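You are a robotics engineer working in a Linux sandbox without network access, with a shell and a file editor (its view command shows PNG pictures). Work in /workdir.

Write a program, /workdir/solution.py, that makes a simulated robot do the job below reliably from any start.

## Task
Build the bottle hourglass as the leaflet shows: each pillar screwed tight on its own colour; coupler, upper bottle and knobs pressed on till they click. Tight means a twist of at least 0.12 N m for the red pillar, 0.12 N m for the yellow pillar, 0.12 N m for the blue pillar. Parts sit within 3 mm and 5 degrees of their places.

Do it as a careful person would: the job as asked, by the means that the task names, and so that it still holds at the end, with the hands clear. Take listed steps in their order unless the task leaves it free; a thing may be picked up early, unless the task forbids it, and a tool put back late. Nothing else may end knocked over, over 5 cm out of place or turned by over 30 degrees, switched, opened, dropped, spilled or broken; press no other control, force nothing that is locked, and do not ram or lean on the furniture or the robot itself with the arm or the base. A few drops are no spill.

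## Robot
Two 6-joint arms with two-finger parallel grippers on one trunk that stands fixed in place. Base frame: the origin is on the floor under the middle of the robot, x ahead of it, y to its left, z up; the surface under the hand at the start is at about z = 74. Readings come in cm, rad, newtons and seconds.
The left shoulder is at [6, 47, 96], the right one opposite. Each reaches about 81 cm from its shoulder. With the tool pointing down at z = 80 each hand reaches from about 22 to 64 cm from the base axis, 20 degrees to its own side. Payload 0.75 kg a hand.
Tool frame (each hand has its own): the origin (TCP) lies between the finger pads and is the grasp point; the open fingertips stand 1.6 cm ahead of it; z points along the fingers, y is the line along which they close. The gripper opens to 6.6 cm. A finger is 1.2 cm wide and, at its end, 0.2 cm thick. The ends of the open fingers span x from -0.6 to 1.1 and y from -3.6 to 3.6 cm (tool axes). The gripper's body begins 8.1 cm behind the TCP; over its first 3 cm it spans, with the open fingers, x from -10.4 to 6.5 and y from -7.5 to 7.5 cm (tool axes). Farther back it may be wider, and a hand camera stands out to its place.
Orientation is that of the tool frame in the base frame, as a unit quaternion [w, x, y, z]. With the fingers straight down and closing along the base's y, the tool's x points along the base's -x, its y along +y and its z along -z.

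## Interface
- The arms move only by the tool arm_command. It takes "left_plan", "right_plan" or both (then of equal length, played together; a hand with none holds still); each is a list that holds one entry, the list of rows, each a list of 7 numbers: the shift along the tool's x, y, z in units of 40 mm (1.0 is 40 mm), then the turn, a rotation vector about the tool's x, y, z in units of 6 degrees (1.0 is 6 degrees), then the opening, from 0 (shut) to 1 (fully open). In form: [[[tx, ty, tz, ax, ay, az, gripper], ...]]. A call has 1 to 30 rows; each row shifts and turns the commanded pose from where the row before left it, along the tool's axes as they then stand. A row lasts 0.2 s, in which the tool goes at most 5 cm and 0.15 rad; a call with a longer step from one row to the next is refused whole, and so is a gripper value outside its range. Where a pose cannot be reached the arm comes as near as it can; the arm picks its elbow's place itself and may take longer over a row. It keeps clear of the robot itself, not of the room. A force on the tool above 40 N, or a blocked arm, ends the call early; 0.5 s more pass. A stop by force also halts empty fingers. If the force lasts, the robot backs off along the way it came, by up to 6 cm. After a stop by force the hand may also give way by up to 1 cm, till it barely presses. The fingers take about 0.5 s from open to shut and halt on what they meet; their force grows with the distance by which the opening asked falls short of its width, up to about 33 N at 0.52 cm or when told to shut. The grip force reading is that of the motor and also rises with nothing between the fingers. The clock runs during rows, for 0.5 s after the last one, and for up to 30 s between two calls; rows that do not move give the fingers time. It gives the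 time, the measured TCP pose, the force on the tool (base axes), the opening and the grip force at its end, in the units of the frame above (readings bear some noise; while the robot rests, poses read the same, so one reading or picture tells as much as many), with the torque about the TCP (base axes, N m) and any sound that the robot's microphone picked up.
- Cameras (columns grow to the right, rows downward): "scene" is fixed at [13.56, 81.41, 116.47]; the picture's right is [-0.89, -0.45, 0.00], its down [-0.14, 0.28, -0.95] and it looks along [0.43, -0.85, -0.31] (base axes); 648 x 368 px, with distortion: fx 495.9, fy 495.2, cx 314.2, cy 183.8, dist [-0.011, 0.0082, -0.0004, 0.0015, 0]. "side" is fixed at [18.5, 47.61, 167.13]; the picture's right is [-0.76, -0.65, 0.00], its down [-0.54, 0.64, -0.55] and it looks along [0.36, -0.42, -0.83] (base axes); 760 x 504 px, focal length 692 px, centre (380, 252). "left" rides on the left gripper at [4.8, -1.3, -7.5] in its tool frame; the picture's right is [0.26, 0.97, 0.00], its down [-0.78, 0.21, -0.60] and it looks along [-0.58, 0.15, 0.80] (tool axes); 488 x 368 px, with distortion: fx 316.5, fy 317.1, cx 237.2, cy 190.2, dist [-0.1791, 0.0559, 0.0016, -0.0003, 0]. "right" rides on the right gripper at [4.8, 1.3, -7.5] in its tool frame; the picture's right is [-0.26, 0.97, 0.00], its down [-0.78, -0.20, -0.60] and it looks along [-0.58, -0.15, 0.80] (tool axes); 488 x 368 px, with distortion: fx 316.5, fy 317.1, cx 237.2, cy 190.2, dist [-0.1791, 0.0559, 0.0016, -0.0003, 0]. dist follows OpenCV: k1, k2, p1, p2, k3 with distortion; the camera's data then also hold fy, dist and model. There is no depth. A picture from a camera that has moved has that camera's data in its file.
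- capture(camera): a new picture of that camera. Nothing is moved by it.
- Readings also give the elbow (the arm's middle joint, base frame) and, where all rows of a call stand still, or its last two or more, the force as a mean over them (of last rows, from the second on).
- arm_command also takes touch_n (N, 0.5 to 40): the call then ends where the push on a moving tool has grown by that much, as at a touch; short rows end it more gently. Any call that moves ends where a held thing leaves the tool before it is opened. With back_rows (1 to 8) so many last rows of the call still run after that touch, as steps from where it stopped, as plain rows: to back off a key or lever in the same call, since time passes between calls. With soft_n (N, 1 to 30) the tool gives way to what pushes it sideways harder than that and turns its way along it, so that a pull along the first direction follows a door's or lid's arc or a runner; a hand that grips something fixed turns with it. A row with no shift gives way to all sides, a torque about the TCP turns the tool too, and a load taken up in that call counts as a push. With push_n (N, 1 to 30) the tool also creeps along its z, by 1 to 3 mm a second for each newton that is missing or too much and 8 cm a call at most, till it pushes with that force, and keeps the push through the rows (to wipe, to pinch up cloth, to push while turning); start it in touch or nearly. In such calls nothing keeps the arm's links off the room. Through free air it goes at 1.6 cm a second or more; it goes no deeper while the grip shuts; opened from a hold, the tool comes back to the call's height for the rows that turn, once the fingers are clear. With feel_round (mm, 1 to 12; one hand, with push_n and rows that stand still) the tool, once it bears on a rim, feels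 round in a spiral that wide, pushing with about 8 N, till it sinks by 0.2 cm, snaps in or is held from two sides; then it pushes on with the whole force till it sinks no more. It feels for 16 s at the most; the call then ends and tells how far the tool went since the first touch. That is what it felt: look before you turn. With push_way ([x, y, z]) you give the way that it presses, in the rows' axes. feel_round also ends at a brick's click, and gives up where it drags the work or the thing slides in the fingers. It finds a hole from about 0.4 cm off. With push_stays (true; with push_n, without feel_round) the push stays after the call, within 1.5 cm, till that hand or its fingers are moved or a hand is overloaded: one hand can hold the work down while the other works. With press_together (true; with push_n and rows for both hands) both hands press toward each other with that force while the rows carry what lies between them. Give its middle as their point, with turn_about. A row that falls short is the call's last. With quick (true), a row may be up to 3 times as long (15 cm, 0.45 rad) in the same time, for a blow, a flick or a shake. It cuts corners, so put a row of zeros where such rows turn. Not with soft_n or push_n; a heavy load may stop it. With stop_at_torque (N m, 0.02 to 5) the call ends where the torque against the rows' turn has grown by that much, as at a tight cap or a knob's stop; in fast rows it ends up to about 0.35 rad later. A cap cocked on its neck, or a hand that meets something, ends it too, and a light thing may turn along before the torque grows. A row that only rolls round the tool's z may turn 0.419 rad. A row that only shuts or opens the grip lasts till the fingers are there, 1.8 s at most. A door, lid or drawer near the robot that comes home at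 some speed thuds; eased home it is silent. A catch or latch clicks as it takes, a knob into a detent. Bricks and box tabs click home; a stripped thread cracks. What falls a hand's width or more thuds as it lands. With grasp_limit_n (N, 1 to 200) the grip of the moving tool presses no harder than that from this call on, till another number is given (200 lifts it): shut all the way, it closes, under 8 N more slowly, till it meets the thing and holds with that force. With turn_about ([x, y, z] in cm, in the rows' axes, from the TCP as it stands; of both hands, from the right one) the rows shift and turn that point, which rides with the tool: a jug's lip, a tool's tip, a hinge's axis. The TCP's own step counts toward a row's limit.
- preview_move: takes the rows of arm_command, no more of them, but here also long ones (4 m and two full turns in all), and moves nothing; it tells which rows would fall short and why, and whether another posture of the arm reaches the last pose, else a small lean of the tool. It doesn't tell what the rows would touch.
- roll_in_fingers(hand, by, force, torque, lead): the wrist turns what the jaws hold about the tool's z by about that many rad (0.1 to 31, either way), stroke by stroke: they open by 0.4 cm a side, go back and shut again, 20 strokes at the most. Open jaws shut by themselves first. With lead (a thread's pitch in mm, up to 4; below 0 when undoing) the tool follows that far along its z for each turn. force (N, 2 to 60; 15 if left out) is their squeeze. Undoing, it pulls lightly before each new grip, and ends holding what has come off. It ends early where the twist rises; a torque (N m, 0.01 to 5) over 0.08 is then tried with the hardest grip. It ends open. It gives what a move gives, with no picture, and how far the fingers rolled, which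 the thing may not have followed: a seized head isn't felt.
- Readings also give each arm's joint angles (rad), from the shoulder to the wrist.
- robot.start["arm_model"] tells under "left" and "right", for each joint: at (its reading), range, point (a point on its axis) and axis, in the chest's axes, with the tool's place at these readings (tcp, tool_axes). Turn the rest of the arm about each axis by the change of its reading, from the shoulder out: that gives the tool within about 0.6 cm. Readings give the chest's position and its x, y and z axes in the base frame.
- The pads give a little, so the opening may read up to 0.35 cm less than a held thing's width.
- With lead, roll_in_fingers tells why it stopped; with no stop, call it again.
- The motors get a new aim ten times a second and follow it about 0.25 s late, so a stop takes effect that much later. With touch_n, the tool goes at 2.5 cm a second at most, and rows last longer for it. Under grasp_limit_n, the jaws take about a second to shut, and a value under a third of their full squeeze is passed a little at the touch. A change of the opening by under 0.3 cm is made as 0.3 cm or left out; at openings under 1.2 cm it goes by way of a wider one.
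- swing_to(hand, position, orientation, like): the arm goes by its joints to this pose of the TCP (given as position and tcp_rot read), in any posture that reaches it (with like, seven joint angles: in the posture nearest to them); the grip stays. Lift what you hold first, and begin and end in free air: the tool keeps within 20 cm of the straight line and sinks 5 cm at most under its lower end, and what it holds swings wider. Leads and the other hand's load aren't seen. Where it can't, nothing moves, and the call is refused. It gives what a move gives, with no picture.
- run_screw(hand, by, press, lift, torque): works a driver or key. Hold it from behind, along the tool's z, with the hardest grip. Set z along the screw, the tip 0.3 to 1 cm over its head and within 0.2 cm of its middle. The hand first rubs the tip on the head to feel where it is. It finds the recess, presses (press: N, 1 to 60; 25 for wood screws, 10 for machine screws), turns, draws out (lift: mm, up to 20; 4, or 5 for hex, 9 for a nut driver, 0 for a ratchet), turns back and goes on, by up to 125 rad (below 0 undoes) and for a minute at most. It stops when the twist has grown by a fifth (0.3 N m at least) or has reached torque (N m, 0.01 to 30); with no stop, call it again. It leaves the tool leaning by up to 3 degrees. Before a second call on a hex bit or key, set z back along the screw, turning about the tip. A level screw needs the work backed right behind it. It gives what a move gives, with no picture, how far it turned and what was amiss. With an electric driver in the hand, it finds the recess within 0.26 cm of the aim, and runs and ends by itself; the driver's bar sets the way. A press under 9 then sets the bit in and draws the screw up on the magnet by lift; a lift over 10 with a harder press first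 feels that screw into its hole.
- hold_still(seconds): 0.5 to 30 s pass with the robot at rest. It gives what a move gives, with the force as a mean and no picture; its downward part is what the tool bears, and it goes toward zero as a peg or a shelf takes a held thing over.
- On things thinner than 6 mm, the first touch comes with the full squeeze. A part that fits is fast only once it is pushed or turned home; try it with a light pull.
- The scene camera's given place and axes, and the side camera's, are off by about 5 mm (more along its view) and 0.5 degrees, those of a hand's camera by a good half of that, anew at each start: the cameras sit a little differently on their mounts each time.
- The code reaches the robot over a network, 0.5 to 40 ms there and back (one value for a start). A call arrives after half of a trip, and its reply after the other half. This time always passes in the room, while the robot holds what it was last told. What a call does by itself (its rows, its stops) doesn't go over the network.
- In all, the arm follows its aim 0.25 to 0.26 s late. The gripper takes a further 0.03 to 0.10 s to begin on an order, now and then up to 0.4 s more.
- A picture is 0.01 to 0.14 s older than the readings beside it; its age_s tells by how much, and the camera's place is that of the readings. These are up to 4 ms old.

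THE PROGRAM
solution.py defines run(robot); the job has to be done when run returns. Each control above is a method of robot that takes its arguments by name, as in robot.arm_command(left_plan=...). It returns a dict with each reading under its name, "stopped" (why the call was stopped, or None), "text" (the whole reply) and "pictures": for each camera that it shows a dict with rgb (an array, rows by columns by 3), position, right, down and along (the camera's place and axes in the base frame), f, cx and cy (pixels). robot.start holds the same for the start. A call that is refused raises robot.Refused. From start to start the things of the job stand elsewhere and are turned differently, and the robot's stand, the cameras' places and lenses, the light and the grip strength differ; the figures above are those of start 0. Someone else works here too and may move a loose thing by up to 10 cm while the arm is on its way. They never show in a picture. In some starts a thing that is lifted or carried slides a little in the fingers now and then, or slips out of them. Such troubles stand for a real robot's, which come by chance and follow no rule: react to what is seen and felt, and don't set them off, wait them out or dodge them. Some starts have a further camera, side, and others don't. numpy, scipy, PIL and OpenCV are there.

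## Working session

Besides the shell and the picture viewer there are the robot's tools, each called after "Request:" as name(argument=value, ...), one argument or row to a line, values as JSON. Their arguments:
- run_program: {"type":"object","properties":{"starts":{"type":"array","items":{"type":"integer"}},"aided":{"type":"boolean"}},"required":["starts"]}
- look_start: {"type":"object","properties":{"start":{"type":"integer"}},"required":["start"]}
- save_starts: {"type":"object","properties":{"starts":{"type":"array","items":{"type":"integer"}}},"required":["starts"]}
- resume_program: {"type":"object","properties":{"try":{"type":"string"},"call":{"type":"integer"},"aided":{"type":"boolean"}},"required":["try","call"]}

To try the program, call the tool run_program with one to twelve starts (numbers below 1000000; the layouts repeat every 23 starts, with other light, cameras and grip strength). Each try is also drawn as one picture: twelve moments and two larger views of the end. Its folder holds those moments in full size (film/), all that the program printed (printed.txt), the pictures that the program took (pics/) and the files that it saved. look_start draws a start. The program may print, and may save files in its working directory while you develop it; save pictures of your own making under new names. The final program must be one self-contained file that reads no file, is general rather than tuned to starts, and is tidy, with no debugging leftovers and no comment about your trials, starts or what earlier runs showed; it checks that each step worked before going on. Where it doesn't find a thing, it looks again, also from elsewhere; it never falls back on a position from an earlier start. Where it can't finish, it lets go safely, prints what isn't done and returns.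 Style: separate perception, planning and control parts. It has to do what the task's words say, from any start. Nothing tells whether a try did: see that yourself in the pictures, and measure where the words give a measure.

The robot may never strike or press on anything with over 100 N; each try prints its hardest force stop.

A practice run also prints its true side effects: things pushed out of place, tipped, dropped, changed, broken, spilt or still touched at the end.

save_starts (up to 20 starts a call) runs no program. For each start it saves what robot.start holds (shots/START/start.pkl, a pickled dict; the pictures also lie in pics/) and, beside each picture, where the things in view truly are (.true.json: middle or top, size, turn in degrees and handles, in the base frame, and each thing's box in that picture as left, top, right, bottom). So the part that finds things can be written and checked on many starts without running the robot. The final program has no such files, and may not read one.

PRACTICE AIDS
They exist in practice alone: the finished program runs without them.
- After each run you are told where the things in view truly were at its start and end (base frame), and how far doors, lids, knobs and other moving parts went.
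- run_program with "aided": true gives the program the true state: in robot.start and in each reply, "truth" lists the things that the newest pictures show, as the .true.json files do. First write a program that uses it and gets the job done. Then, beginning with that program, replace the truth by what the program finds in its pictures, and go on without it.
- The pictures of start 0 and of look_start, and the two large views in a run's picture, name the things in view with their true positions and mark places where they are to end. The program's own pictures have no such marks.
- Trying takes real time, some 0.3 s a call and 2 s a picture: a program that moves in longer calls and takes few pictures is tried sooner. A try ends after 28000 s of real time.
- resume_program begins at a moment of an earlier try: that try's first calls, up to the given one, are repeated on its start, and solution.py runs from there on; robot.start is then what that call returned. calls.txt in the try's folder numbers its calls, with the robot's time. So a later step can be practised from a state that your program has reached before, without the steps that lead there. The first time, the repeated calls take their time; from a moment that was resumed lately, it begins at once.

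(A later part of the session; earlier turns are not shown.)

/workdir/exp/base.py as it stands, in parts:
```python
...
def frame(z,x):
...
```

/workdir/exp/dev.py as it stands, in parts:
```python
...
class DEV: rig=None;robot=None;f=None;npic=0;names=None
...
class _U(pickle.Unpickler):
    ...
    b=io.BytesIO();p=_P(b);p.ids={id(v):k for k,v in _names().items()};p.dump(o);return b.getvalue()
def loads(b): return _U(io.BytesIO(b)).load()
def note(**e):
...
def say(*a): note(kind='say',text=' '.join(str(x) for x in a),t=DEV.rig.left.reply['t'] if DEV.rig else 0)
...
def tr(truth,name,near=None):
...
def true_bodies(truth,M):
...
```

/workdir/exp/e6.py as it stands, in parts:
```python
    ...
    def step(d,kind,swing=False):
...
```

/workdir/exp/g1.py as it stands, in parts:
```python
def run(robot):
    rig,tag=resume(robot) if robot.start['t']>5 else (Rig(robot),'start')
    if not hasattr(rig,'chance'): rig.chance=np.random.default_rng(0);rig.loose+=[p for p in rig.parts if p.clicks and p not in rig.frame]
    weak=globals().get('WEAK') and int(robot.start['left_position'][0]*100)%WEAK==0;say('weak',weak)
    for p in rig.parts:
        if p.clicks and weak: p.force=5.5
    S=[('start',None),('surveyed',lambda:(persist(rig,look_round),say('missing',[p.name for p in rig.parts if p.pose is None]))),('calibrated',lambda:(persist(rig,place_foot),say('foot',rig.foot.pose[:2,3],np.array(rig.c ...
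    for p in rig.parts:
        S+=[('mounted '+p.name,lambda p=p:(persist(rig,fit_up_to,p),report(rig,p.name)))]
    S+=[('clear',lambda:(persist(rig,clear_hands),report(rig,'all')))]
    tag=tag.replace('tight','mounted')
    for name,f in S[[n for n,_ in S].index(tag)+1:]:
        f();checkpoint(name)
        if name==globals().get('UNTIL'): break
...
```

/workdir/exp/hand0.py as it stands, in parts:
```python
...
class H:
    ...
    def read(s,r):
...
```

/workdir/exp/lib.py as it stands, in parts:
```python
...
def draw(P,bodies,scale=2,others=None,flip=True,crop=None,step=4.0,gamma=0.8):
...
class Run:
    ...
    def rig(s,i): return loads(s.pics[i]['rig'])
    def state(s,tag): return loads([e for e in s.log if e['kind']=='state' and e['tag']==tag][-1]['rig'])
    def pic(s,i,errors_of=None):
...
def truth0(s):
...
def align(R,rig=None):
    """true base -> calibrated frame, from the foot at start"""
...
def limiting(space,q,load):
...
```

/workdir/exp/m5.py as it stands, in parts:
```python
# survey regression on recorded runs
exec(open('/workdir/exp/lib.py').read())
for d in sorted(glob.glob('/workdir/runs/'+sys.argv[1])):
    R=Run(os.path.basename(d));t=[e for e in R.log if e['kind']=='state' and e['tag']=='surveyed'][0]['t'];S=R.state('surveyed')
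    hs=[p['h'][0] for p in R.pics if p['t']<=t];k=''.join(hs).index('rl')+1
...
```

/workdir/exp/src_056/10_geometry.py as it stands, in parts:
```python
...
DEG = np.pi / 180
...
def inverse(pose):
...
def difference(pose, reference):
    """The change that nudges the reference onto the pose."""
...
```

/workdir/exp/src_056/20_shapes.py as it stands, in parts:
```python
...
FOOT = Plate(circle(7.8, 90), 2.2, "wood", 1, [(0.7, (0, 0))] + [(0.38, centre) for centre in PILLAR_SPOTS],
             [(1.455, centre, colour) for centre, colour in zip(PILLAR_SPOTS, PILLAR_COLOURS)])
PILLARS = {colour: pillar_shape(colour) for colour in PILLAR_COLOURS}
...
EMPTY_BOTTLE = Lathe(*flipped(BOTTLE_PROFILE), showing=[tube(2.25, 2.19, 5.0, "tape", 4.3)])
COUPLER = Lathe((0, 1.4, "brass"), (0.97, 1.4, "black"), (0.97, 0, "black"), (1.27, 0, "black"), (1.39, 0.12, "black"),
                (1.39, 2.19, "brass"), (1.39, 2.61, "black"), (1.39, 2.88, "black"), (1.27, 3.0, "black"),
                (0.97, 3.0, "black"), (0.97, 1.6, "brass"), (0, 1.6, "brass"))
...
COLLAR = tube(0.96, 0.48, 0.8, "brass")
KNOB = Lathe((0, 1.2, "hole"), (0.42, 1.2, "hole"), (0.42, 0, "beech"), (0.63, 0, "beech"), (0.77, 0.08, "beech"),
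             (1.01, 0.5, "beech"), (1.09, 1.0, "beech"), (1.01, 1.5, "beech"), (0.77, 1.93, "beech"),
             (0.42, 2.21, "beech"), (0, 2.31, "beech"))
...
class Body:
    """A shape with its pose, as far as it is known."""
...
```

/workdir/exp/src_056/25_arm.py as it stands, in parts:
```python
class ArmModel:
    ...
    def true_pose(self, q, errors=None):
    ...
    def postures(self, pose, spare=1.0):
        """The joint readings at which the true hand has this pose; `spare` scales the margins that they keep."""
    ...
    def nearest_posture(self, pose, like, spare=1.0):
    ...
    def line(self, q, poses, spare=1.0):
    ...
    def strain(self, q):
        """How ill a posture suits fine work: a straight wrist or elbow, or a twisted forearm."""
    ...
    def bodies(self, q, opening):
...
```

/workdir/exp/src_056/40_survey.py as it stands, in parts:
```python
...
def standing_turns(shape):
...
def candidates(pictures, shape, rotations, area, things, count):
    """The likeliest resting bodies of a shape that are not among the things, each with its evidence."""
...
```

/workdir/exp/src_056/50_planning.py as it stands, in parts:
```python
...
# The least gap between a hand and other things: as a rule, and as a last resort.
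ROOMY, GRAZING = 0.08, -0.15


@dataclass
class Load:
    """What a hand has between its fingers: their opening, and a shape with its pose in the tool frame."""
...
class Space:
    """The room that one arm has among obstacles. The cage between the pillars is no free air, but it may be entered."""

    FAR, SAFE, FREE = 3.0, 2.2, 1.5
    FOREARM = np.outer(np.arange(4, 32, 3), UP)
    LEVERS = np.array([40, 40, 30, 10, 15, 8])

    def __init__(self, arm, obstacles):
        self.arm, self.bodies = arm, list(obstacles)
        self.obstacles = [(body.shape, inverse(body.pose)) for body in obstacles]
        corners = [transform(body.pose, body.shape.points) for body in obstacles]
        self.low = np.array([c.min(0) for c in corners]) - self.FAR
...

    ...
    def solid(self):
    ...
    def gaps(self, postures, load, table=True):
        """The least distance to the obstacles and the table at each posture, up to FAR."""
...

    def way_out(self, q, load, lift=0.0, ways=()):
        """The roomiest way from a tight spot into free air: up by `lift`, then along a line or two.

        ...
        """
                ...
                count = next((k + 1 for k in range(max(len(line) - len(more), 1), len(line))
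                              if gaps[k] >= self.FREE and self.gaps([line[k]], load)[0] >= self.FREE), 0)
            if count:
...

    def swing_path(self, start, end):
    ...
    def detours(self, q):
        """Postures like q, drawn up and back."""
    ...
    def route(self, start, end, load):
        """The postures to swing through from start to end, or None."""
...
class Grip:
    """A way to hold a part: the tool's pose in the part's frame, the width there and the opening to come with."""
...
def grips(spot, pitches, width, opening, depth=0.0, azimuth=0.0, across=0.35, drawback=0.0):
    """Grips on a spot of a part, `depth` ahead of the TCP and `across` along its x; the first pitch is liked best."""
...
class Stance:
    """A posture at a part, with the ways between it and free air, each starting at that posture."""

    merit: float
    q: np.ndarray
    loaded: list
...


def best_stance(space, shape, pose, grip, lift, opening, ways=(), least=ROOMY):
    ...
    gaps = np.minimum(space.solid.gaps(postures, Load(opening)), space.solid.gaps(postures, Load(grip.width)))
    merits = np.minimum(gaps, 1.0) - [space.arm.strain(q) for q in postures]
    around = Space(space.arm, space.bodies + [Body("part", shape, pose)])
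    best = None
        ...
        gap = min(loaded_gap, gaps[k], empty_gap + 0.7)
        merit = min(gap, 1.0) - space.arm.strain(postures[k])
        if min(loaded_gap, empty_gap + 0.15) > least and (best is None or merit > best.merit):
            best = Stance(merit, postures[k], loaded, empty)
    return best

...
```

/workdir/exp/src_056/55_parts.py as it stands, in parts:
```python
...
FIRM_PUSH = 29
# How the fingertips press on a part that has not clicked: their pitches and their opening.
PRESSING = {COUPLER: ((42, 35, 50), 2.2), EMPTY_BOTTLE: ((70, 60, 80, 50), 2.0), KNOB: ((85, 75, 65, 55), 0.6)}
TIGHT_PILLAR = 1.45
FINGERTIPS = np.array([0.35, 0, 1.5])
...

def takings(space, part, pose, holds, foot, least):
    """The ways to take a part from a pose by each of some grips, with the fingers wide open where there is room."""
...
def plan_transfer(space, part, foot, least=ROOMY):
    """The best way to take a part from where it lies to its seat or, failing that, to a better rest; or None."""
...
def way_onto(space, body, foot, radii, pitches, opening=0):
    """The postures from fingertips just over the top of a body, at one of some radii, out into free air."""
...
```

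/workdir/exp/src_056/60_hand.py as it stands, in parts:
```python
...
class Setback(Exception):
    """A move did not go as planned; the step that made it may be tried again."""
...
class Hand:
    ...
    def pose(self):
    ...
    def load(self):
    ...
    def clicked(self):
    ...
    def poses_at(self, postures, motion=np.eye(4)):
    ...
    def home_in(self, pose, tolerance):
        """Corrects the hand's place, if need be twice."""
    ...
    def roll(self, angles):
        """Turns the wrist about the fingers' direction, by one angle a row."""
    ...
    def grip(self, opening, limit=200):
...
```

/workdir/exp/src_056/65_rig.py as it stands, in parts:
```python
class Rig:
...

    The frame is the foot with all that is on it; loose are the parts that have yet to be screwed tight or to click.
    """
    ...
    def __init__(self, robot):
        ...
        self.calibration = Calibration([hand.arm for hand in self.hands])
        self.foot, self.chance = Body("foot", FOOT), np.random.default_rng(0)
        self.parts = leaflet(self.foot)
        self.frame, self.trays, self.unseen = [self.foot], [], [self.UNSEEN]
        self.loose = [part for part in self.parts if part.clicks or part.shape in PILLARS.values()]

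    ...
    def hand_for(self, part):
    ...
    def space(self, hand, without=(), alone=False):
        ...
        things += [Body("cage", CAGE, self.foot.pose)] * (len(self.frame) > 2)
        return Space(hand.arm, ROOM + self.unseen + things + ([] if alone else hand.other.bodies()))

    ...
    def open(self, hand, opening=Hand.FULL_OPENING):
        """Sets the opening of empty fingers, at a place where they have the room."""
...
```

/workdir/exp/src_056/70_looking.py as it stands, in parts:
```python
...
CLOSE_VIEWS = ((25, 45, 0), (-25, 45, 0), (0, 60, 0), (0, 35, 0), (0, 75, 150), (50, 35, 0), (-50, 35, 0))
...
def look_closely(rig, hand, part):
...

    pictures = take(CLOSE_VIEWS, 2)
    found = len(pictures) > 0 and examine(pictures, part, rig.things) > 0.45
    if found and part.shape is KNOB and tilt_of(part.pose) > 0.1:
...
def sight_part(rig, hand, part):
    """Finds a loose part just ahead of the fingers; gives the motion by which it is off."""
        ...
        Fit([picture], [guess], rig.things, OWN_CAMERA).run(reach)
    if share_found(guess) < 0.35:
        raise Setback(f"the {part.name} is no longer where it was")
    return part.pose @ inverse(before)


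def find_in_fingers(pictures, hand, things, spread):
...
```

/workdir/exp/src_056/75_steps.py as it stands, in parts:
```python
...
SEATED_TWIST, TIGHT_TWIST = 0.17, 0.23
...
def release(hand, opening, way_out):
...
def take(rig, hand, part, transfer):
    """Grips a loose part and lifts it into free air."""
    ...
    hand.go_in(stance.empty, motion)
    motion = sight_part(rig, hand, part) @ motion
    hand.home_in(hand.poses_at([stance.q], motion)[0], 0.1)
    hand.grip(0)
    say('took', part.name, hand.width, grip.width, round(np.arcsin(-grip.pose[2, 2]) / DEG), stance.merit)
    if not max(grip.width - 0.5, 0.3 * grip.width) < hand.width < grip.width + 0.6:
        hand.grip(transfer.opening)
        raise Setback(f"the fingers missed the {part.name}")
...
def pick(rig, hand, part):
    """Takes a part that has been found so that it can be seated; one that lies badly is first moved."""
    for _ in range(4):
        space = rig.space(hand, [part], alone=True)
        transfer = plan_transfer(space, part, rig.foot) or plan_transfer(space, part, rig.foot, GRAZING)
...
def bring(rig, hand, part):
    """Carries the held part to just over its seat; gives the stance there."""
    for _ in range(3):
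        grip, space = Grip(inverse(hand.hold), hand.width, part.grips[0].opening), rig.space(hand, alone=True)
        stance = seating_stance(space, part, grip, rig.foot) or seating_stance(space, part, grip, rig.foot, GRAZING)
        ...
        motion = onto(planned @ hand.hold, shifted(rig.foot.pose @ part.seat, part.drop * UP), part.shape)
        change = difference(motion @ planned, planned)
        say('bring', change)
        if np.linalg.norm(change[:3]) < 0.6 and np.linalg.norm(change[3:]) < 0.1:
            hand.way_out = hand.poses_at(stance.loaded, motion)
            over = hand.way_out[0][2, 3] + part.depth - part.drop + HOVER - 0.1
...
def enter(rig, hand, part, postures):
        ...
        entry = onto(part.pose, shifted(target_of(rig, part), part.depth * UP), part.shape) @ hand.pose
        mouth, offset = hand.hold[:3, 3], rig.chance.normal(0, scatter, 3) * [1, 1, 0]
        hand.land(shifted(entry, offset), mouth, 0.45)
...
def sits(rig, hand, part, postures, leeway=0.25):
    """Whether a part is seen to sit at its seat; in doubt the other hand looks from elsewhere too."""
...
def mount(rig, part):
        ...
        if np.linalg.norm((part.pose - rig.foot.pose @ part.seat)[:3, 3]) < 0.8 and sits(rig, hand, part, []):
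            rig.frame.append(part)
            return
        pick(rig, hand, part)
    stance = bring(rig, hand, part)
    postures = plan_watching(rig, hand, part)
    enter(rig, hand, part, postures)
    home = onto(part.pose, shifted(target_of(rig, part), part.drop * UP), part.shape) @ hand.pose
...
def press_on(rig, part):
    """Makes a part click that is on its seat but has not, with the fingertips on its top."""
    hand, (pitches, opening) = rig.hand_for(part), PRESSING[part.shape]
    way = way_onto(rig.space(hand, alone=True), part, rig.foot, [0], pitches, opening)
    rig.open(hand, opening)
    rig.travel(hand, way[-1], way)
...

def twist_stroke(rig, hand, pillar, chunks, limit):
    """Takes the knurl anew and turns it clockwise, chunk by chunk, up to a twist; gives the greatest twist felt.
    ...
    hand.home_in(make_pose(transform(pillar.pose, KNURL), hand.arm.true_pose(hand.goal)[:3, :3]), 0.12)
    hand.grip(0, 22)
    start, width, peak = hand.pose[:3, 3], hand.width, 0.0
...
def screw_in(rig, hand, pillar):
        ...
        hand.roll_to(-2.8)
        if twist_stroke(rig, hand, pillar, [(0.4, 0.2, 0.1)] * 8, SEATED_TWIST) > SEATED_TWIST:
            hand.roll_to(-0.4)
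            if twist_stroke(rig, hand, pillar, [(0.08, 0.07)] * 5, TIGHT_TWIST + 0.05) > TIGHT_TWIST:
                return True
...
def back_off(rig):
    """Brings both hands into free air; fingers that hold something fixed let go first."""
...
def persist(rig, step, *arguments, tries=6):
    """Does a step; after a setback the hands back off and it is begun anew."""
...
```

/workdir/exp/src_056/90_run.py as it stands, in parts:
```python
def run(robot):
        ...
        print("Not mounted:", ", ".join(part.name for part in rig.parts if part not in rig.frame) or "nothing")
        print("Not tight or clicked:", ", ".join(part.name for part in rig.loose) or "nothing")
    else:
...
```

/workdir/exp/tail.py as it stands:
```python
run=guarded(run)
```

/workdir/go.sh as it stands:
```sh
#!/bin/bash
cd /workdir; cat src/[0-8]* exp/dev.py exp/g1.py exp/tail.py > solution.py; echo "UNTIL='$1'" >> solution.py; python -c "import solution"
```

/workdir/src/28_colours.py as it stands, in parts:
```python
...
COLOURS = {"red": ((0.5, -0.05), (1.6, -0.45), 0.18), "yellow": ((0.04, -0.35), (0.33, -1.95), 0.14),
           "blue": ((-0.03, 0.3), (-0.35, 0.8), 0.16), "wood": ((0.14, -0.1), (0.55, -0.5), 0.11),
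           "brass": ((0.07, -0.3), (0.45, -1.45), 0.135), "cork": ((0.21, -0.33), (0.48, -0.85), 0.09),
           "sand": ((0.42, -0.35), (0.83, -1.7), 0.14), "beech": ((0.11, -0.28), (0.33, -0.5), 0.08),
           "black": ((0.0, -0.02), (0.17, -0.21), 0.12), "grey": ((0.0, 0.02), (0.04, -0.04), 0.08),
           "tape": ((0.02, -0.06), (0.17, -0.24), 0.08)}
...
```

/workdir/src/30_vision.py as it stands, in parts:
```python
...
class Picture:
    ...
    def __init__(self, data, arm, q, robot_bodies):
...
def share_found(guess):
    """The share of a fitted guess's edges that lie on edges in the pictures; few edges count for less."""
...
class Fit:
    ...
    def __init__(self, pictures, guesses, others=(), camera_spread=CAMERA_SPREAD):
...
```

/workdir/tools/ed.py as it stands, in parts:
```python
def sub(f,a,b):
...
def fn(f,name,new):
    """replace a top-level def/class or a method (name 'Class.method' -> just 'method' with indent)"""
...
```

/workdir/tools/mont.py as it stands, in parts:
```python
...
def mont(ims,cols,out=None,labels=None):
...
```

```bash
cd /workdir; python - <<'E'
exec(open('/workdir/tools/ed.py').read())
sub('28','"brass": ((0.07, -0.3), (0.45, -1.45), 0.135)','"brass": ((0.04, -0.36), (0.38, -1.4), 0.17)')
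E
(python exp/m5.py '055*' > v/new1.txt &  python exp/m5.py '056*' > v/new2.txt; wait); cat v/new1.txt v/new2.txt
```

```text
055_start101 col 0.76 col 0.75 col 0.56 cou 0.57
055_start102 col 0.80 col 0.72 col 0.48 cou 0.63
055_start103 col 0.72 col 0.54 col 0.64 cou 0.59
055_start105 col 0.70 col 0.76 col 0.64 cou 0.55
055_start106 col 0.72 col 0.61 col 0.51 cou 0.62
055_start107 col 0.74 col 0.75 col 0.58 cou 0.58
056_start115 col 0.79 col 0.63 col 0.55 cou 0.60
056_start117 col 0.70 col 0.48 collar on the blue pillar MISSING cou 0.59
056_start118 col 0.72 col 0.70 col 0.60 cou 0.56
056_start119 col 0.70 col 0.69 col 0.53 cou 0.59
056_start123 col 0.74 col 0.70 col 0.58 cou 0.66
056_start127 col 0.75 col 0.59 col 0.55 cou 0.53
056_start134 col 0.78 col 0.53 col 0.54 cou 0.61
056_start136 col 0.74 col 0.62 collar on the blue pillar MISSING cou 0.59
```

```bash
cd /workdir; cat > exp/m6.py <<'E'
exec(open('/workdir/exp/lib.py').read())
for n in ('056_start117','056_start136','055_start102'):
    R=Run(n);t=[e for e in R.log if e['kind']=='state' and e['tag']=='surveyed'][0]['t'];S=R.state('surveyed')
    hs=[p['h'][0] for p in R.pics if p['t']<=t];k=''.join(hs).index('rl')+1
    T=true_bodies(truth0(R.start%23),align(R,S));ims=[]
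    for p in S.parts: p.pose=None
    for C in (((0.03, -0.22), (0.35, -1.4), 0.11),((0.04, -0.36), (0.38, -1.4), 0.17),((0.03, -0.22), (0.38, -1.4), 0.15)):
        COLOURS['brass']=C
        P=[R.pic(i) for i in range(k,len(hs)) if hs[i]=='l'][:9]
        near=lambda b:min(T,key=lambda t:np.linalg.norm(t.middle-b.middle))
        print(n,[('%.2f'%s,near(b).name[:6],'%.1f'%np.linalg.norm(near(b).middle-b.middle),'z%.1f'%b.pose[2,3]) for s,b in candidates(P,COLLAR,standing_turns(COLLAR),[(31,71),(2,50)],S.things,7)])
E
python exp/m6.py
```

```text
056_start117 [('0.69', 'brass ', '0.3', 'z74.0'), ('0.60', 'brass ', '0.3', 'z74.6'), ('0.55', 'brass ', '0.2', 'z74.6'), ('0.68', 'brass ', '0.3', 'z74.0'), ('0.45', 'ball k', '1.2', 'z74.6'), ('0.46', 'ball k', '1.6', 'z74.6'), ('0.42', 'ball k', '1.3', 'z74.6')]
056_start117 [('0.70', 'brass ', '0.3', 'z74.0'), ('0.54', 'ball k', '1.5', 'z74.6'), ('0.51', 'ball k', '1.1', 'z74.6'), ('0.48', 'brass ', '0.3', 'z74.6'), ('0.50', 'ball k', '1.3', 'z74.6'), ('0.70', 'brass ', '0.3', 'z74.0'), ('0.44', 'brass ', '0.2', 'z74.6')]
056_start117 [('0.72', 'brass ', '0.3', 'z74.0'), ('0.69', 'brass ', '0.3', 'z74.6'), ('0.65', 'brass ', '0.2', 'z74.6'), ('0.57', 'ball k', '1.7', 'z74.6'), ('0.54', 'ball k', '1.2', 'z74.6'), ('0.53', 'ball k', '1.3', 'z74.6'), ('0.72', 'brass ', '0.3', 'z74.0')]
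056_start136 [('0.70', 'brass ', '0.1', 'z74.0'), ('0.66', 'brass ', '0.3', 'z74.6'), ('0.45', 'ball k', '0.9', 'z74.0'), ('0.52', 'brass ', '0.1', 'z74.6'), ('0.43', 'ball k', '0.9', 'z74.0'), ('0.40', 'ball k', '1.1', 'z74.6'), ('0.37', 'ball k', '1.0', 'z74.0')]
056_start136 [('0.72', 'brass ', '0.3', 'z74.6'), ('0.63', 'brass ', '0.1', 'z74.0'), ('0.51', 'ball k', '0.9', 'z74.0'), ('0.49', 'ball k', '1.1', 'z74.6'), ('0.48', 'ball k', '0.9', 'z74.0'), ('0.43', 'brass ', '0.1', 'z74.6'), ('0.36', 'ball k', '1.0', 'z74.0')]
056_start136 [('0.76', 'brass ', '0.1', 'z74.0'), ('0.75', 'brass ', '0.1', 'z74.6'), ('0.63', 'brass ', '0.1', 'z74.6'), ('0.53', 'ball k', '0.9', 'z74.0'), ('0.51', 'ball k', '1.1', 'z74.6'), ('0.51', 'ball k', '0.9', 'z74.0'), ('0.42', 'ball k', '1.0', 'z74.0')]
055_start102 [('0.79', 'brass ', '0.1', 'z74.6'), ('0.73', 'brass ', '0.2', 'z74.6'), ('0.58', 'brass ', '0.1', 'z74.6'), ('0.38', 'ball k', '0.9', 'z74.6'), ('0.37', 'ball k', '0.8', 'z74.6'), ('0.00', 'brass ', '12.1', 'z74.0'), ('0.00', 'ball k', '13.3', 'z74.0')]
055_start102 [('0.80', 'brass ', '0.1', 'z74.6'), ('0.72', 'brass ', '0.2', 'z74.6'), ('0.56', 'ball k', '0.8', 'z74.6'), ('0.48', 'brass ', '0.1', 'z74.6'), ('0.47', 'ball k', '0.9', 'z74.6'), ('0.45', 'ball k', '0.8', 'z74.6'), ('0.00', 'brass ', '12.1', 'z74.0')]
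055_start102 [('0.80', 'brass ', '0.1', 'z74.6'), ('0.76', 'brass ', '0.2', 'z74.6'), ('0.67', 'brass ', '0.1', 'z74.6'), ('0.51', 'ball k', '1.0', 'z74.6'), ('0.52', 'ball k', '1.0', 'z74.6'), ('0.00', 'brass ', '12.1', 'z74.0'), ('0.00', 'ball k', '13.3', 'z74.0')]
```

```bash
cd /workdir; python - <<'E'
exec(open('/workdir/tools/ed.py').read())
sub('28','"brass": ((0.04, -0.36), (0.38, -1.4), 0.17)','"brass": ((0.03, -0.22), (0.39, -1.4), 0.15)')
E
cat > exp/m7.py <<'E'
exec(open('/workdir/exp/lib.py').read())
R=Run('056_start115');rig=R.rig(155);DEV.rig=rig;hand=rig.right;part=rig.parts[5]
print(part.pose[:3,3],[p.name for p in rig.frame], hand.opening,hand.width, hand.way_out)
space=rig.space(hand,[part],alone=True);t=plan_transfer(space,part,rig.foot);print(t.merit,t.opening,t.rest,np.arcsin(-t.grip.pose[2,2])/DEG)
q=t.stance.empty[-1];print(q,hand.arm.true_pose(q)[:3,3],hand.goal,hand.pose[:3,3])
S=rig.space(hand);L=Load(t.opening)
print(limiting(S,q,L),limiting(S,hand.goal,L),S.route(hand.goal,q,L))
print([limiting(S,p,L) for p in S.detours(q)])
E
python exp/m7.py;python tools/span.py 056_start115 844 867 | cut -c1-100
```

```text
[32.12  5.64 84.8 ] ['foot', 'red pillar', 'yellow pillar', 'blue pillar', 'lower cup', 'sand bottle'] 6.6 6.6 []
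0.5321011476957439 4.5 None 22.000000000000004
[ 0.72  0.6   1.75 -1.57 -0.96  0.87] [33.75 -0.48 89.62] [ 0.91  0.38  1.36  0.26  1.28 -0.75] [32.15 -4.42 97.5 ]
red pillar 1.5 arm 3.0 None
['red pillar 1.5', 'arm 3.0', 'arm 3.0', 'red pillar 0.4', 'arm 3.0', 'arm 3.0', 'arm 3.0', 'arm 3.0', 'arm 3.0', 'arm 3.0', 'arm 3.0', 'arm 3.0']
844 l swing [33.22 14.17 86.41] lag 0 0 0 0 0 0 F 1 -1 -1 w 6.6  
pic 153 left
pic 154 right
    sight [(2058, 0.74), (286, 0.61)]
    seated coupler 0.61 [0.03 0.08 0.56] 1.49
850 r rows [26.34  1.13 93.32] lag -4 28 7 4 1 -7 F 3 8 0 w 4.49  
853 l swing [ 30.19  32.9  106.56] lag 0 0 0 0 0 0 F 1 0 -4 w 6.6  
    RETRY there is no free way for the right hand
855 r rows [26.34  0.99 93.34] lag -3 26 8 1 7 -7 F 0 0 -3 w 6.6  
856 r swing [31.98 -4.29 95.98] lag 0 0 0 0 0 0 F -7 -8 -3 w 6.6  
pic 155 right
858 r swing [26.52  1.15 93.68] lag 0 0 0 0 0 0 F 4 9 2 w 6.6  
pic 156 right
861 l swing [ 30.23  32.92 106.76] lag 0 0 0 0 0 0 F 0 -1 0 w 6.6  
pic 157 left
pic 158 right
    sight [(1200, 0.75), (213, 0.66)]
    seated coupler 0.66 [0.03 0.06 0.56] 1.46
866 r rows [26.55  1.08 93.66] lag -4 25 3 -1 4 -6 F 4 6 0 w 4.49  
    RETRY there is no free way for the right hand
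```

```bash
cd /workdir; cat >> exp/m7.py <<'E'
print([hand.arm.true_pose(p)[:3,3].round(1).tolist() for p in t.stance.empty],[round(float(g),1) for g in S.gaps(t.stance.empty,L)],rig.foot.pose[:3,3],[p.pose[:2,3] for p in rig.parts[:3]])
for p in S.detours(q)[1:]:
    print(hand.arm.true_pose(p)[:3,3],[limiting(S,x,L) for x in S.swing_path(q,p)][:6])
E
python exp/m7.py | tail -12 | cut -c1-330
```

```text
[[32.3, 4.9, 87.5], [32.6, 3.8, 88.0], [32.9, 2.7, 88.4], [33.2, 1.7, 88.8], [33.5, 0.6, 89.2], [33.7, -0.5, 89.6]] [-1.3, -1.3, -0.8, -0.0, 0.9, 1.5] [32.04  5.67 74.  ] [array([33.5 ,  0.26]), array([35.99,  9.63]), array([26.63,  7.1 ])]
[30.32 -6.9  88.5 ] ['red pillar 1.5', 'red pillar 1.0', 'red pillar 0.7', 'red pillar 1.1', 'red pillar 1.9', 'red pillar 2.7']
[ 26.15 -15.8   87.37] ['red pillar 1.5', 'red pillar 1.2', 'red pillar 1.1', 'red pillar 1.6', 'red pillar 2.3', 'arm 3.0']
[34.34  0.05 95.71] ['red pillar 1.5', 'red pillar 0.6', 'red pillar 0.4']
[31.18 -6.22 94.63] ['red pillar 1.5', 'red pillar 1.3', 'red pillar 0.9', 'red pillar 0.6', 'red pillar 0.6', 'red pillar 1.0']
[ 27.57 -14.96  93.62] ['red pillar 1.5', 'red pillar 1.3', 'red pillar 1.2', 'red pillar 1.4', 'red pillar 1.7', 'red pillar 2.1']
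[ 35.05   0.69 104.54] ['red pillar 1.5', 'red pillar 0.5', 'red pillar 0.1', 'red pillar 0.3', 'red pillar 1.8', 'arm 3.0']
[ 32.2   -5.41 103.59] ['red pillar 1.5', 'red pillar 1.2', 'red pillar 1.0', 'red pillar 1.0', 'red pillar 1.1', 'red pillar 1.5']
[ 29.19 -13.99 102.89] ['red pillar 1.5', 'red pillar 1.4', 'red pillar 1.1', 'red pillar 1.0', 'red pillar 1.3', 'red pillar 1.6']
[ 35.6    1.2  117.67] ['red pillar 1.5', 'red pillar 0.2', 'red pillar -0.4', 'red pillar -0.3', 'red pillar 1.6', 'arm 3.0']
[ 33.05  -4.72 116.87] ['red pillar 1.5', 'red pillar 0.7', 'red pillar 0.2', 'red pillar 0.7', 'red pillar 1.3', 'arm 3.0']
[ 30.43 -13.25 116.58] ['red pillar 1.5', 'red pillar 1.0', 'red pillar 0.8', 'red pillar 0.8', 'red pillar 1.2', 'red pillar 1.9']
```

```bash
cd /workdir; python tools/span.py 056_start136 1050 1080 | cut -c1-100 | grep -v swing; python - <<'E'
exec(open('/workdir/exp/lib.py').read())
R=Run('056_start136')
I=[p['index'] for p in R.pics if 1052<p['t']<1072]
ims=[];L=[]
for i in I:
    P=R.pic(i);c=P.rig.parts[9]
    ims.append(draw(P,[c],3,P.rig.things,crop=(c.middle,3.2,300)));L.append(f"{i} {R.pics[i]['h']} {R.pics[i]['t']}");print(i,c.pose[:3,3],tr(P.truth,'collar',c.middle))
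mont(ims,5,'/workdir/v/a.png',L)
E
```

```text
pic 191 left
pic 192 left
1058 l rows [37.42 40.13 77.1 ] lag 5 4 11 -2 0 0 F -2 -1 2 w 3.7  
pic 193 left
1061 l rows [39.25 38.5  75.23] lag 1 -15 2 -1 14 -3 F -2 1 21 w 3.66  
pic 194 left
1062 l rows [39.29 38.49 75.19] lag 1 -16 15 -4 24 -3 F -15 4 26 w 3.63  
1063 l rows [39.28 38.48 75.2 ] lag -8 -15 11 -2 33 -14 F -11 5 26 w 3.63  
1064 l rows [39.61 37.29 75.29] lag 16 -16 3 15 22 -10 F -7 -1 23 w 0.0  
    took collar on the red pillar 0.0 1.8 70 0.24
1066 l rows [39.87 36.91 75.14] lag 24 -12 0 18 9 -7 F -1 -4 18 w 3.74  
    RETRY the fingers missed the collar on the red pillar
1067 l rows [40.2  37.32 76.24] lag -5 30 13 -3 -10 -8 F 1 2 -4 w 3.7  
1068 l rows [40.09 37.27 76.32] lag -4 30 12 -1 -3 -8 F 0 1 -4 w 6.59  
pic 195 left
pic 196 left
1079 l rows [37.6  40.14 77.15] lag 3 6 9 3 -2 -4 F -2 -1 2 w 3.7  
192 [39.44 38.41 74.  ] (array([40.1, 38. , 74.4]), 0, 145.0)
193 [39.46 38.47 74.02] (array([40.1, 38. , 74.4]), 0, 145.0)
194 [39.47 38.47 74.11] (array([40.1, 38. , 74.4]), 0, 145.0)
```

View /workdir/v/a.png

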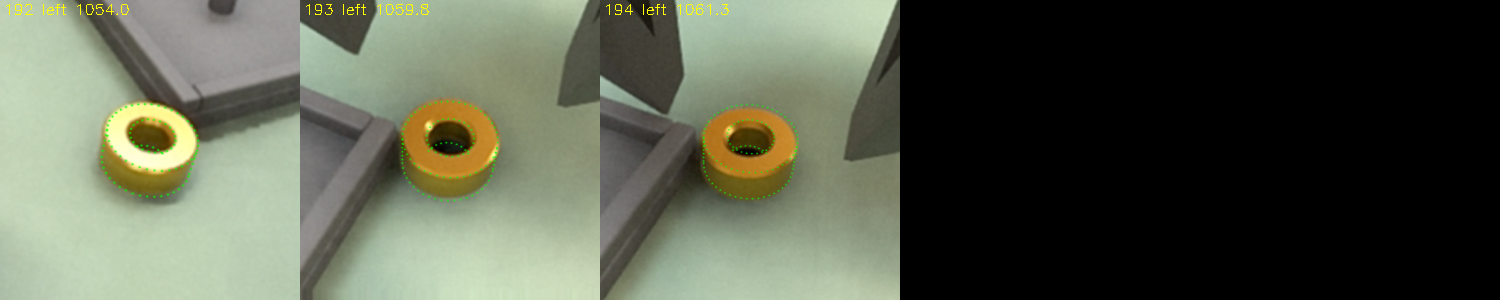

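```bash
cd /workdir; python - <<'E'
exec(open('/workdir/tools/ed.py').read())
# whim
sub('50','''ROOMY, GRAZING = 0.08, -0.15
''','''ROOMY, GRAZING = 0.08, -0.15
CHANCE = np.random.default_rng(0)
''')
sub('50','''    """The room that one arm has among obstacles. The cage between the pillars is no free air, but it may be entered."""
''','''    """The room that one arm has among obstacles. The cage between the pillars is no free air, but it may be entered.

    The merits of stances in it are scattered by `whim`, so that a plan that has failed is not made again and again.
    """
''')
sub('50','''    def __init__(self, arm, obstacles):
        self.arm, self.bodies = arm, list(obstacles)''','''    def __init__(self, arm, obstacles, whim=0.0):
        self.arm, self.bodies, self.whim = arm, list(obstacles), whim''')
sub('50','''    merits = np.minimum(gaps, 1.0) - [space.arm.strain(q) for q in postures]
''','''    strains = [space.arm.strain(q) for q in postures] + space.whim * CHANCE.random(len(postures))
    merits = np.minimum(gaps, 1.0) - strains
''')
sub('50','merit = min(gap, 1.0) - space.arm.strain(postures[k])','merit = min(gap, 1.0) - strains[k]')
sub('50','''                              if gaps[k] >= self.FREE and self.gaps([line[k]], load)[0] >= self.FREE), 0)''','''                              if gaps[k] >= self.FREE and self.in_free_air(line[k], load)), 0)''')
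sub('50','''    def way_out(self, q''','''    def in_free_air(self, q, load):
        """Whether a hand is well clear of all things, with nothing but its load between its fingers."""
        return self.gaps([q], load)[0] >= self.FREE and self.gaps([q], Load(0.3))[0] >= 1.0

    def way_out(self, q''')
sub('65','''self.foot, self.chance = Body("foot", FOOT), np.random.default_rng(0)''','''self.foot, self.setbacks = Body("foot", FOOT), 0''')
sub('65','''things + ([] if alone else hand.other.bodies()))''','''things + ([] if alone else hand.other.bodies()), 0.25 * min(self.setbacks, 3))''')
sub('75','rig.chance.normal','CHANCE.normal')
fn('75','persist','''def persist(rig, step, *arguments, tries=8):
    """Does a step; after a setback the hands back off and it is begun anew."""
    for rig.setbacks in range(tries):
        try:
            return step(rig, *arguments)
        except Setback as setback:
            print("Setback:", setback)
            say('RETRY', setback)
            back_off(rig)
            if rig.setbacks == tries - 1:
                raise
''')
# sight_part
sub('70','''    if share_found(guess) < 0.35:
        raise Setback(f"the {part.name} is no longer where it was")
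    return part.pose @ inverse(before)''','''    if share_found(guess) < 0.35:
        part.pose = before
        if len(guess.support) > 25:
            raise Setback(f"the {part.name} is no longer where it was")
    return part.pose @ inverse(before)''')
sub('70','''    pictures = take(CLOSE_VIEWS, 2)
''','''    pictures = take(np.roll(CLOSE_VIEWS, -rig.setbacks, axis=0), 2)
''')
sub('75','''    motion = sight_part(rig, hand, part) @ motion
    hand.home_in(hand.poses_at([stance.q], motion)[0], 0.1)
''','''    motion = sight_part(rig, hand, part) @ motion
    around = hand.poses_at([stance.q], motion)[0]
    hand.home_in(around, 0.1)
    if np.linalg.norm((hand.pose - around)[:3, 3]) > 0.4:
        raise Setback(f"something keeps the fingers from the {part.name}")
''')
# bring
sub('75','''    for _ in range(3):
        grip, space = Grip(inverse(hand.hold)''','''    for _ in range(4):
        grip, space = Grip(inverse(hand.hold)''')
sub('75','''        change = difference(motion @ planned, planned)
        say('bring', change)
        if np.linalg.norm(change[:3]) < 0.6 and np.linalg.norm(change[3:]) < 0.1:
            hand.way_out''','''        say('bring', difference(motion @ planned, planned))
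        if still_fits(rig.space(hand, alone=True), stance, motion, hand.width):
            hand.way_out''')
sub('55','''def takings(''','''def still_fits(space, stance, motion, opening):
    """Whether the way to a stance, moved by a small motion, leaves the hand about as much room as was planned."""
    poses = [motion @ space.arm.true_pose(q) for q in stance.loaded[::-1]]
    moved = [space.arm.nearest_posture(pose, q, 0.3) for pose, q in zip(poses, stance.loaded[::-1])]
    if space.arm.line(stance.loaded[-1], poses, 0.3) is None or np.abs(moved[0] - stance.loaded[-1])[:3].max() > 0.06:
        return False
    return np.all(space.solid.gaps(moved, Load(opening)) > min(stance.gap, 0.8) - 0.25)


def takings(''')
sub('50','''    """A posture at a part, with the ways between it and free air, each starting at that posture."""

    merit: float
''','''    """A posture at a part, with the ways between it and free air, each starting at that posture, and their least gap."""

    merit: float
    gap: float
''')
sub('50','Stance(merit, postures[k], loaded, empty)','Stance(merit, gap, postures[k], loaded, empty)')
E
grep -n "Stance(" src/* exp/k6.py; sed -n '/^def mount/,/^def twist_stroke/p' src/75_steps.py | head -5; python tools/says.py '05[56]*' 'press.*(snap|click)' | grep -v == | awk '{print $3}' | tr '\n' ' '
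```

```text
src/50_planning.py:204:            best = Stance(merit, gap, postures[k], loaded, empty)
def mount(rig, part):
    """Takes a part to its seat, presses it home, lets go and checks that it sits."""
    hand = rig.hand_for(part)
    if hand.held is not part:
        put_away(rig, hand)
20 20 17 17 11 14 20 17 17 17 14 17 20 17 14 ~~~~~~~^^^^^^^^^^^^^^^^^ 20 20 17 17 14 11 17 17 20 17 14 14 14 20 14 17 14 14 17 17 17 17 
```

```bash
cd /workdir; python - <<'E'
exec(open('/workdir/tools/ed.py').read())
sub('50','''    """A posture at a part, with the ways between it and free air, each starting at that posture, and their least gap."""

    merit: float
    gap: float
''','''    """A posture at a part, with the ways between it and free air, each starting at that posture."""

    merit: float
''')
sub('50','Stance(merit, gap, postures[k], loaded, empty)','Stance(merit, postures[k], loaded, empty)')
fn('55','still_fits','''def still_fits(space, way, motion, opening):
    """Whether a way out, moved a little, can still be gone and leaves the hand about as much room as before."""
    arm, fingers = space.arm, Load(opening)
    poses = [motion @ arm.true_pose(q) for q in way]
    change = difference(poses[0], arm.true_pose(way[0]))
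    if np.linalg.norm(change[:3]) > 0.8 or np.linalg.norm(change[3:]) > 0.12 or arm.line(way[-1], poses[::-1], 0.3) is None:
        return False
    moved = [arm.nearest_posture(pose, q, 0.3) for pose, q in zip(poses, way)]
    return np.all(space.solid.gaps(moved, fingers) > np.minimum(space.solid.gaps(way, fingers), 0.8) - 0.25)
''')
sub('75','still_fits(rig.space(hand, alone=True), stance, motion, hand.width)','still_fits(rig.space(hand, alone=True), stance.loaded, motion, hand.width)')
sub('55','''# How the fingertips press on a part that has not clicked: their pitches and their opening.
PRESSING = {COUPLER: ((42, 35, 50), 2.2), EMPTY_BOTTLE: ((70, 60, 80, 50), 2.0), KNOB: ((85, 75, 65, 55), 0.6)}
''','')
sub('65','''        self.loose = [part for part in self.parts if part.clicks or part.shape in PILLARS.values()]''','''        self.loose = {part for part in self.parts if part.shape in (KNOB, *PILLARS.values())}''')
sub('65','loose are the parts that have yet to be screwed tight or to click.','loose are the pillars and knobs that are not yet tight or clicked.')
sub('75','''        rig.frame.append(part)
        rig.loose.remove(part)
    release(hand, part.grips[0].opening, stance.empty)
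    seen = sits(rig, hand, part, postures, 0.6 if part.clicks else 0.25)''','''        rig.frame.append(part)
        rig.loose.discard(part)
    elif part.clicks and part.shape is not KNOB:
        raise Setback(f"the {part.name} does not click")
    release(hand, part.grips[0].opening, stance.empty)
    seen = sits(rig, hand, part, postures, 0.6 if part.clicks else 0.25)''')
sub('75','''    """Makes a part click that is on its seat but has not, with the fingertips on its top."""
    hand, (pitches, opening) = rig.hand_for(part), PRESSING[part.shape]
    way = way_onto(rig.space(hand, alone=True), part, rig.foot, [0], pitches, opening)
    rig.open(hand, opening)''','''    """Makes a knob click that has slid in the fingers instead, with the fingertips on its top."""
    hand, opening = rig.hand_for(part), 0.6
    way = way_onto(rig.space(hand, alone=True), part, rig.foot, [0], (85, 75, 65, 55), opening)
    rig.open(hand, opening)''')
sub('90','''", ".join(part.name for part in rig.loose)''','''", ".join(part.name for part in rig.parts if part in rig.loose)''')
s=open('exp/g1.py').read()
s=s.replace("    if not hasattr(rig,'chance'): rig.chance=np.random.default_rng(0);rig.loose+=[p for p in rig.parts if p.clicks and p not in rig.frame]\n","    rig.setbacks=0;rig.loose={p for p in rig.loose if p.shape not in(COUPLER,EMPTY_BOTTLE)}\n")
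open('exp/g1.py','w').write(s)
s=open('exp/dev.py').read()
s=s.replace("def loads(b): return _U(io.BytesIO(b)).load()","Rig.setbacks=0\ndef loads(b): return _U(io.BytesIO(b)).load()")
open('exp/dev.py','w').write(s)
E
./go.sh ''; python - <<'E'
import pickle,glob
for d in ('056_start118','056_start134','056_start123'):
    f=open('/workdir/runs/'+d+'/log.pkl','rb');o=[];t0=0
    while True:
        try:e=pickle.load(f)
        except EOFError:break
        if e['kind']=='say' and e['text'].startswith('twist'):
            o.append(('| ' if e['t']-t0>3.5 else '')+e['text'].split()[1]);t0=e['t']
        if e['kind']=='state' and 'pillar' in e['tag'] and o: print(d,' '.join(o[-13:]));o=[]
E
```

```text
056_start118 0.1 0.09 0.09 0.11 0.09 0.09 0.12 | 0.13 0.1 0.2 | 0.12 0.23 0.31
056_start118 0.13 | 0.13 0.1 0.1 0.11 0.11 0.1 0.1 0.08 | 0.1 0.11 0.22 | 0.29
056_start118 | 0.13 0.1 0.1 0.14 0.09 0.08 0.1 0.12 | 0.09 0.09 0.26 | 0.15 0.31
056_start134 | 0.07 0.08 0.1 0.06 0.11 0.08 0.11 0.11 | 0.09 0.06 0.24 | 0.16 0.31
056_start134 | 0.07 0.1 0.12 0.13 0.13 0.12 0.09 0.09 | 0.12 0.11 0.27 | 0.19 0.31
056_start134 | 0.13 0.12 0.11 0.06 0.08 0.11 0.1 0.13 | 0.11 0.09 0.14 0.21 | 0.34
056_start123 0.09 0.13 0.12 0.1 0.08 | 0.13 0.14 0.18 | 0.21 0.15 0.25 0.25 0.21
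056_start123 0.13 | 0.12 0.15 0.12 0.09 0.09 0.1 0.11 0.09 | 0.12 0.08 0.27 | 0.3
056_start123 0.12 0.16 0.09 0.12 | 0.13 0.12 0.13 0.24 | 0.28 0.28 0.13 0.21 0.28
```

```bash
cd /workdir; python - <<'E'
exec(open('/workdir/tools/ed.py').read())
sub('75','def twist_stroke(rig, hand, pillar, chunks, limit):','def twist_stroke(rig, hand, pillar, chunks, limit, squeeze):')
sub('75','hand.grip(0, 22)','hand.grip(0, squeeze)')
sub('75','[(0.4, 0.2, 0.1)] * 8, SEATED_TWIST)','[(0.4, 0.2, 0.1)] * 8, SEATED_TWIST, 22)')
sub('75','[(0.08, 0.07)] * 5, TIGHT_TWIST + 0.05)','[(0.08, 0.07)] * 5, TIGHT_TWIST + 0.09, 25)')
E
./go.sh ''; cat tools/summ.py; sed -i 's/rig.chance/CHANCE/' exp/k6.py; (time python exp/k6.py) 2>&1 | tail -30 | cut -c1-200
```

```text
exec(open('/workdir/exp/lib.py').read())
import re
# summ.py RUNGLOB [v]: one line a part (v), or only the oddities
verbose=len(sys.argv)>2
g=sys.argv[1] if sys.argv[1]!='-' else sorted(glob.glob('/workdir/runs/*'))[-1].split('/')[-1][:3]+'*'
def short(t): return re.sub(r'(\.\d\d)\d+',r'\1',re.sub(r' +',' ',t)).replace('[ ','[').replace(' ]',']').replace('0.','.')
for d in sorted(glob.glob('/workdir/runs/'+g)):
    L=read_log(os.path.basename(d));s=int(d.split('start')[1]);print('==',os.path.basename(d),'layout',s%23);line='';ins={};cpu=''
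    def flush():
        if line and (verbose or re.search(r'!!|FIF|TOP|E.*E\[',line)): print(line[:330])
    truth=None
    for e in L:
        if e['kind']=='pic' and e['truth']: truth=e['truth']
        if e['kind']!='say': continue
        t=short(e['text'])
        if t.startswith('took'): flush();line='%4.0f '%e['t']+re.sub(' on the| pillar','',t[5:])
        elif t.startswith('land'): line+='~'
        elif t.startswith('enter'): line+=' E'+t[t.rindex('['):]
        elif t.startswith('stir'): line+='s'
        elif t.startswith('top'): line+=' TOP'+t[3:]
        elif t.startswith('press'): line+=' P'+t[6:t.index(']')+1]+('*' if 'snap' in t else '')
        elif t.startswith('seated'):
            line+=' S'+t[t.index('[')-4:]
            m=re.match(r'seated (\w+) pillar',t)
            if m and truth and tr(truth,'foot') and tr(truth,m[1]): ins[m[1]]=tr(truth,m[1])[2]-tr(truth,'foot')[2]
        elif t.startswith('RETRY') or t.startswith('EXC'): line+=' !!%d '%e['t']+(t[6:50] if t[0]=='R' else t[-200:]).replace('the ','')
        elif t.startswith('SETBACK the fingert'): line+=' !!hole'
        elif t.startswith('find_in'): line+=' FIF'
        elif t.startswith('missing') and len(t)>11: line+=' !!'+t
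        elif t.startswith('cpu'): cpu=t
        elif t.startswith('TRUTH all'):
            flush();line='';X=eval(e['text'][e['text'].index(' [(')+1:]) if ' [(' in e['text'] else []
            Z={'pillar':11.7,'cork cup':(1.3,19.85),'sand-fil':6.0,'neck cou':10.6,'empty mi':15.25,'three-ar':20.7,'brass co':21.6,'ball kno':23.2};bad=[]
            for x in X:
                z=np.atleast_1d(Z.get(x[0],11.7));r=np.hypot(*x[1][:2]);want=1.3 if x[0]=='three-ar' else 0 if r<2.8 else 5.6
                if np.abs(z-x[1][2]).min()>0.16 or abs(r-want)>0.22 or min(x[2],180-x[2])>3: bad.append(x[:3])
            print('  END t=%d n=%d'%(e['t'],len(X)),'tight',[int((x[3]-ins.get(c,np.nan)+180)%360-180) if c in ins else None for c in PILLAR_COLOURS for x in X if x[0].startswith(c)],bad or '')
    flush()
multiprocessing.pool.RemoteTraceback: 
"""
Traceback (most recent call last):
  File "/workdir/exp/k6.py", line 13, in job
    if p.clicks: way_onto(rig.space(h,alone=True),p,rig.foot,[0],*PRESSING[p.shape])
                                                                  ^^^^^^^^
NameError: name 'PRESSING' is not defined
"""

The above exception was the direct cause of the following exception:

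Traceback (most recent call last):
  File "/workdir/exp/k6.py", line 22, in <module>
    for s,o in P.imap(job,[int(a) for a in sys.argv[1:]] or range(23)): print(s,*o,flush=True)
               ~~~~~~^^^^^^^^^^^^^^^^^^^^^^^^^^^^^^^^^^^^^^^^^^^^^^^^^
NameError: name 'PRESSING' is not defined

real	0m10.665s
user	0m16.173s
sys	0m0.108s
```

```bash
cd /workdir; sed -i 's/if p.clicks: way_onto(rig.space(h,alone=True),p,rig.foot,\[0\],\*PRESSING\[p.shape\])/if p.shape is KNOB: way_onto(rig.space(h,alone=True),p,rig.foot,[0],(85,75,65,55),0.6)/' exp/k6.py; (time python exp/k6.py) 2>&1 | tail -30 | cut -c1-200
```

```text
0 [31.4  5.1]
1 [31.9  4.3]
2 [30.2  3.6]
3 [31.2  3.6]
4 [30.4  3.1]
5 [31.4  5.1]
6 [31.4  4.8] lower[ 62. -21.]:0.94/0.25 REST 2s
7 [30.2  3.6]
8 [30.4  3.1] knob (99)[67. 38.]:0.43/0.10 REST 1s
9 [31.9  6. ]
10 [31.4  5.1]
11 [31.4  4.8]
12 [31.9  3.9] colla[65. 10.]:NONE
13 [30.4  3.1]
14 [31.2  4.1]
15 [31.7  5.1]
16 [30.7  5.1] knob (120)[63. 43.]:0.73/0.26 REST 1s
17 [31.4  5.1] coupl[ 66. -26.]:0.28/-0.09 REST 1s
18 [31.2  4.6]
19 [28.6  1.1]
20 [32.4  4. ]
21 [30.1  4.1]
22 [32.4  6. ]

real	6m24.108s
user	11m18.841s
sys	0m0.376s
```

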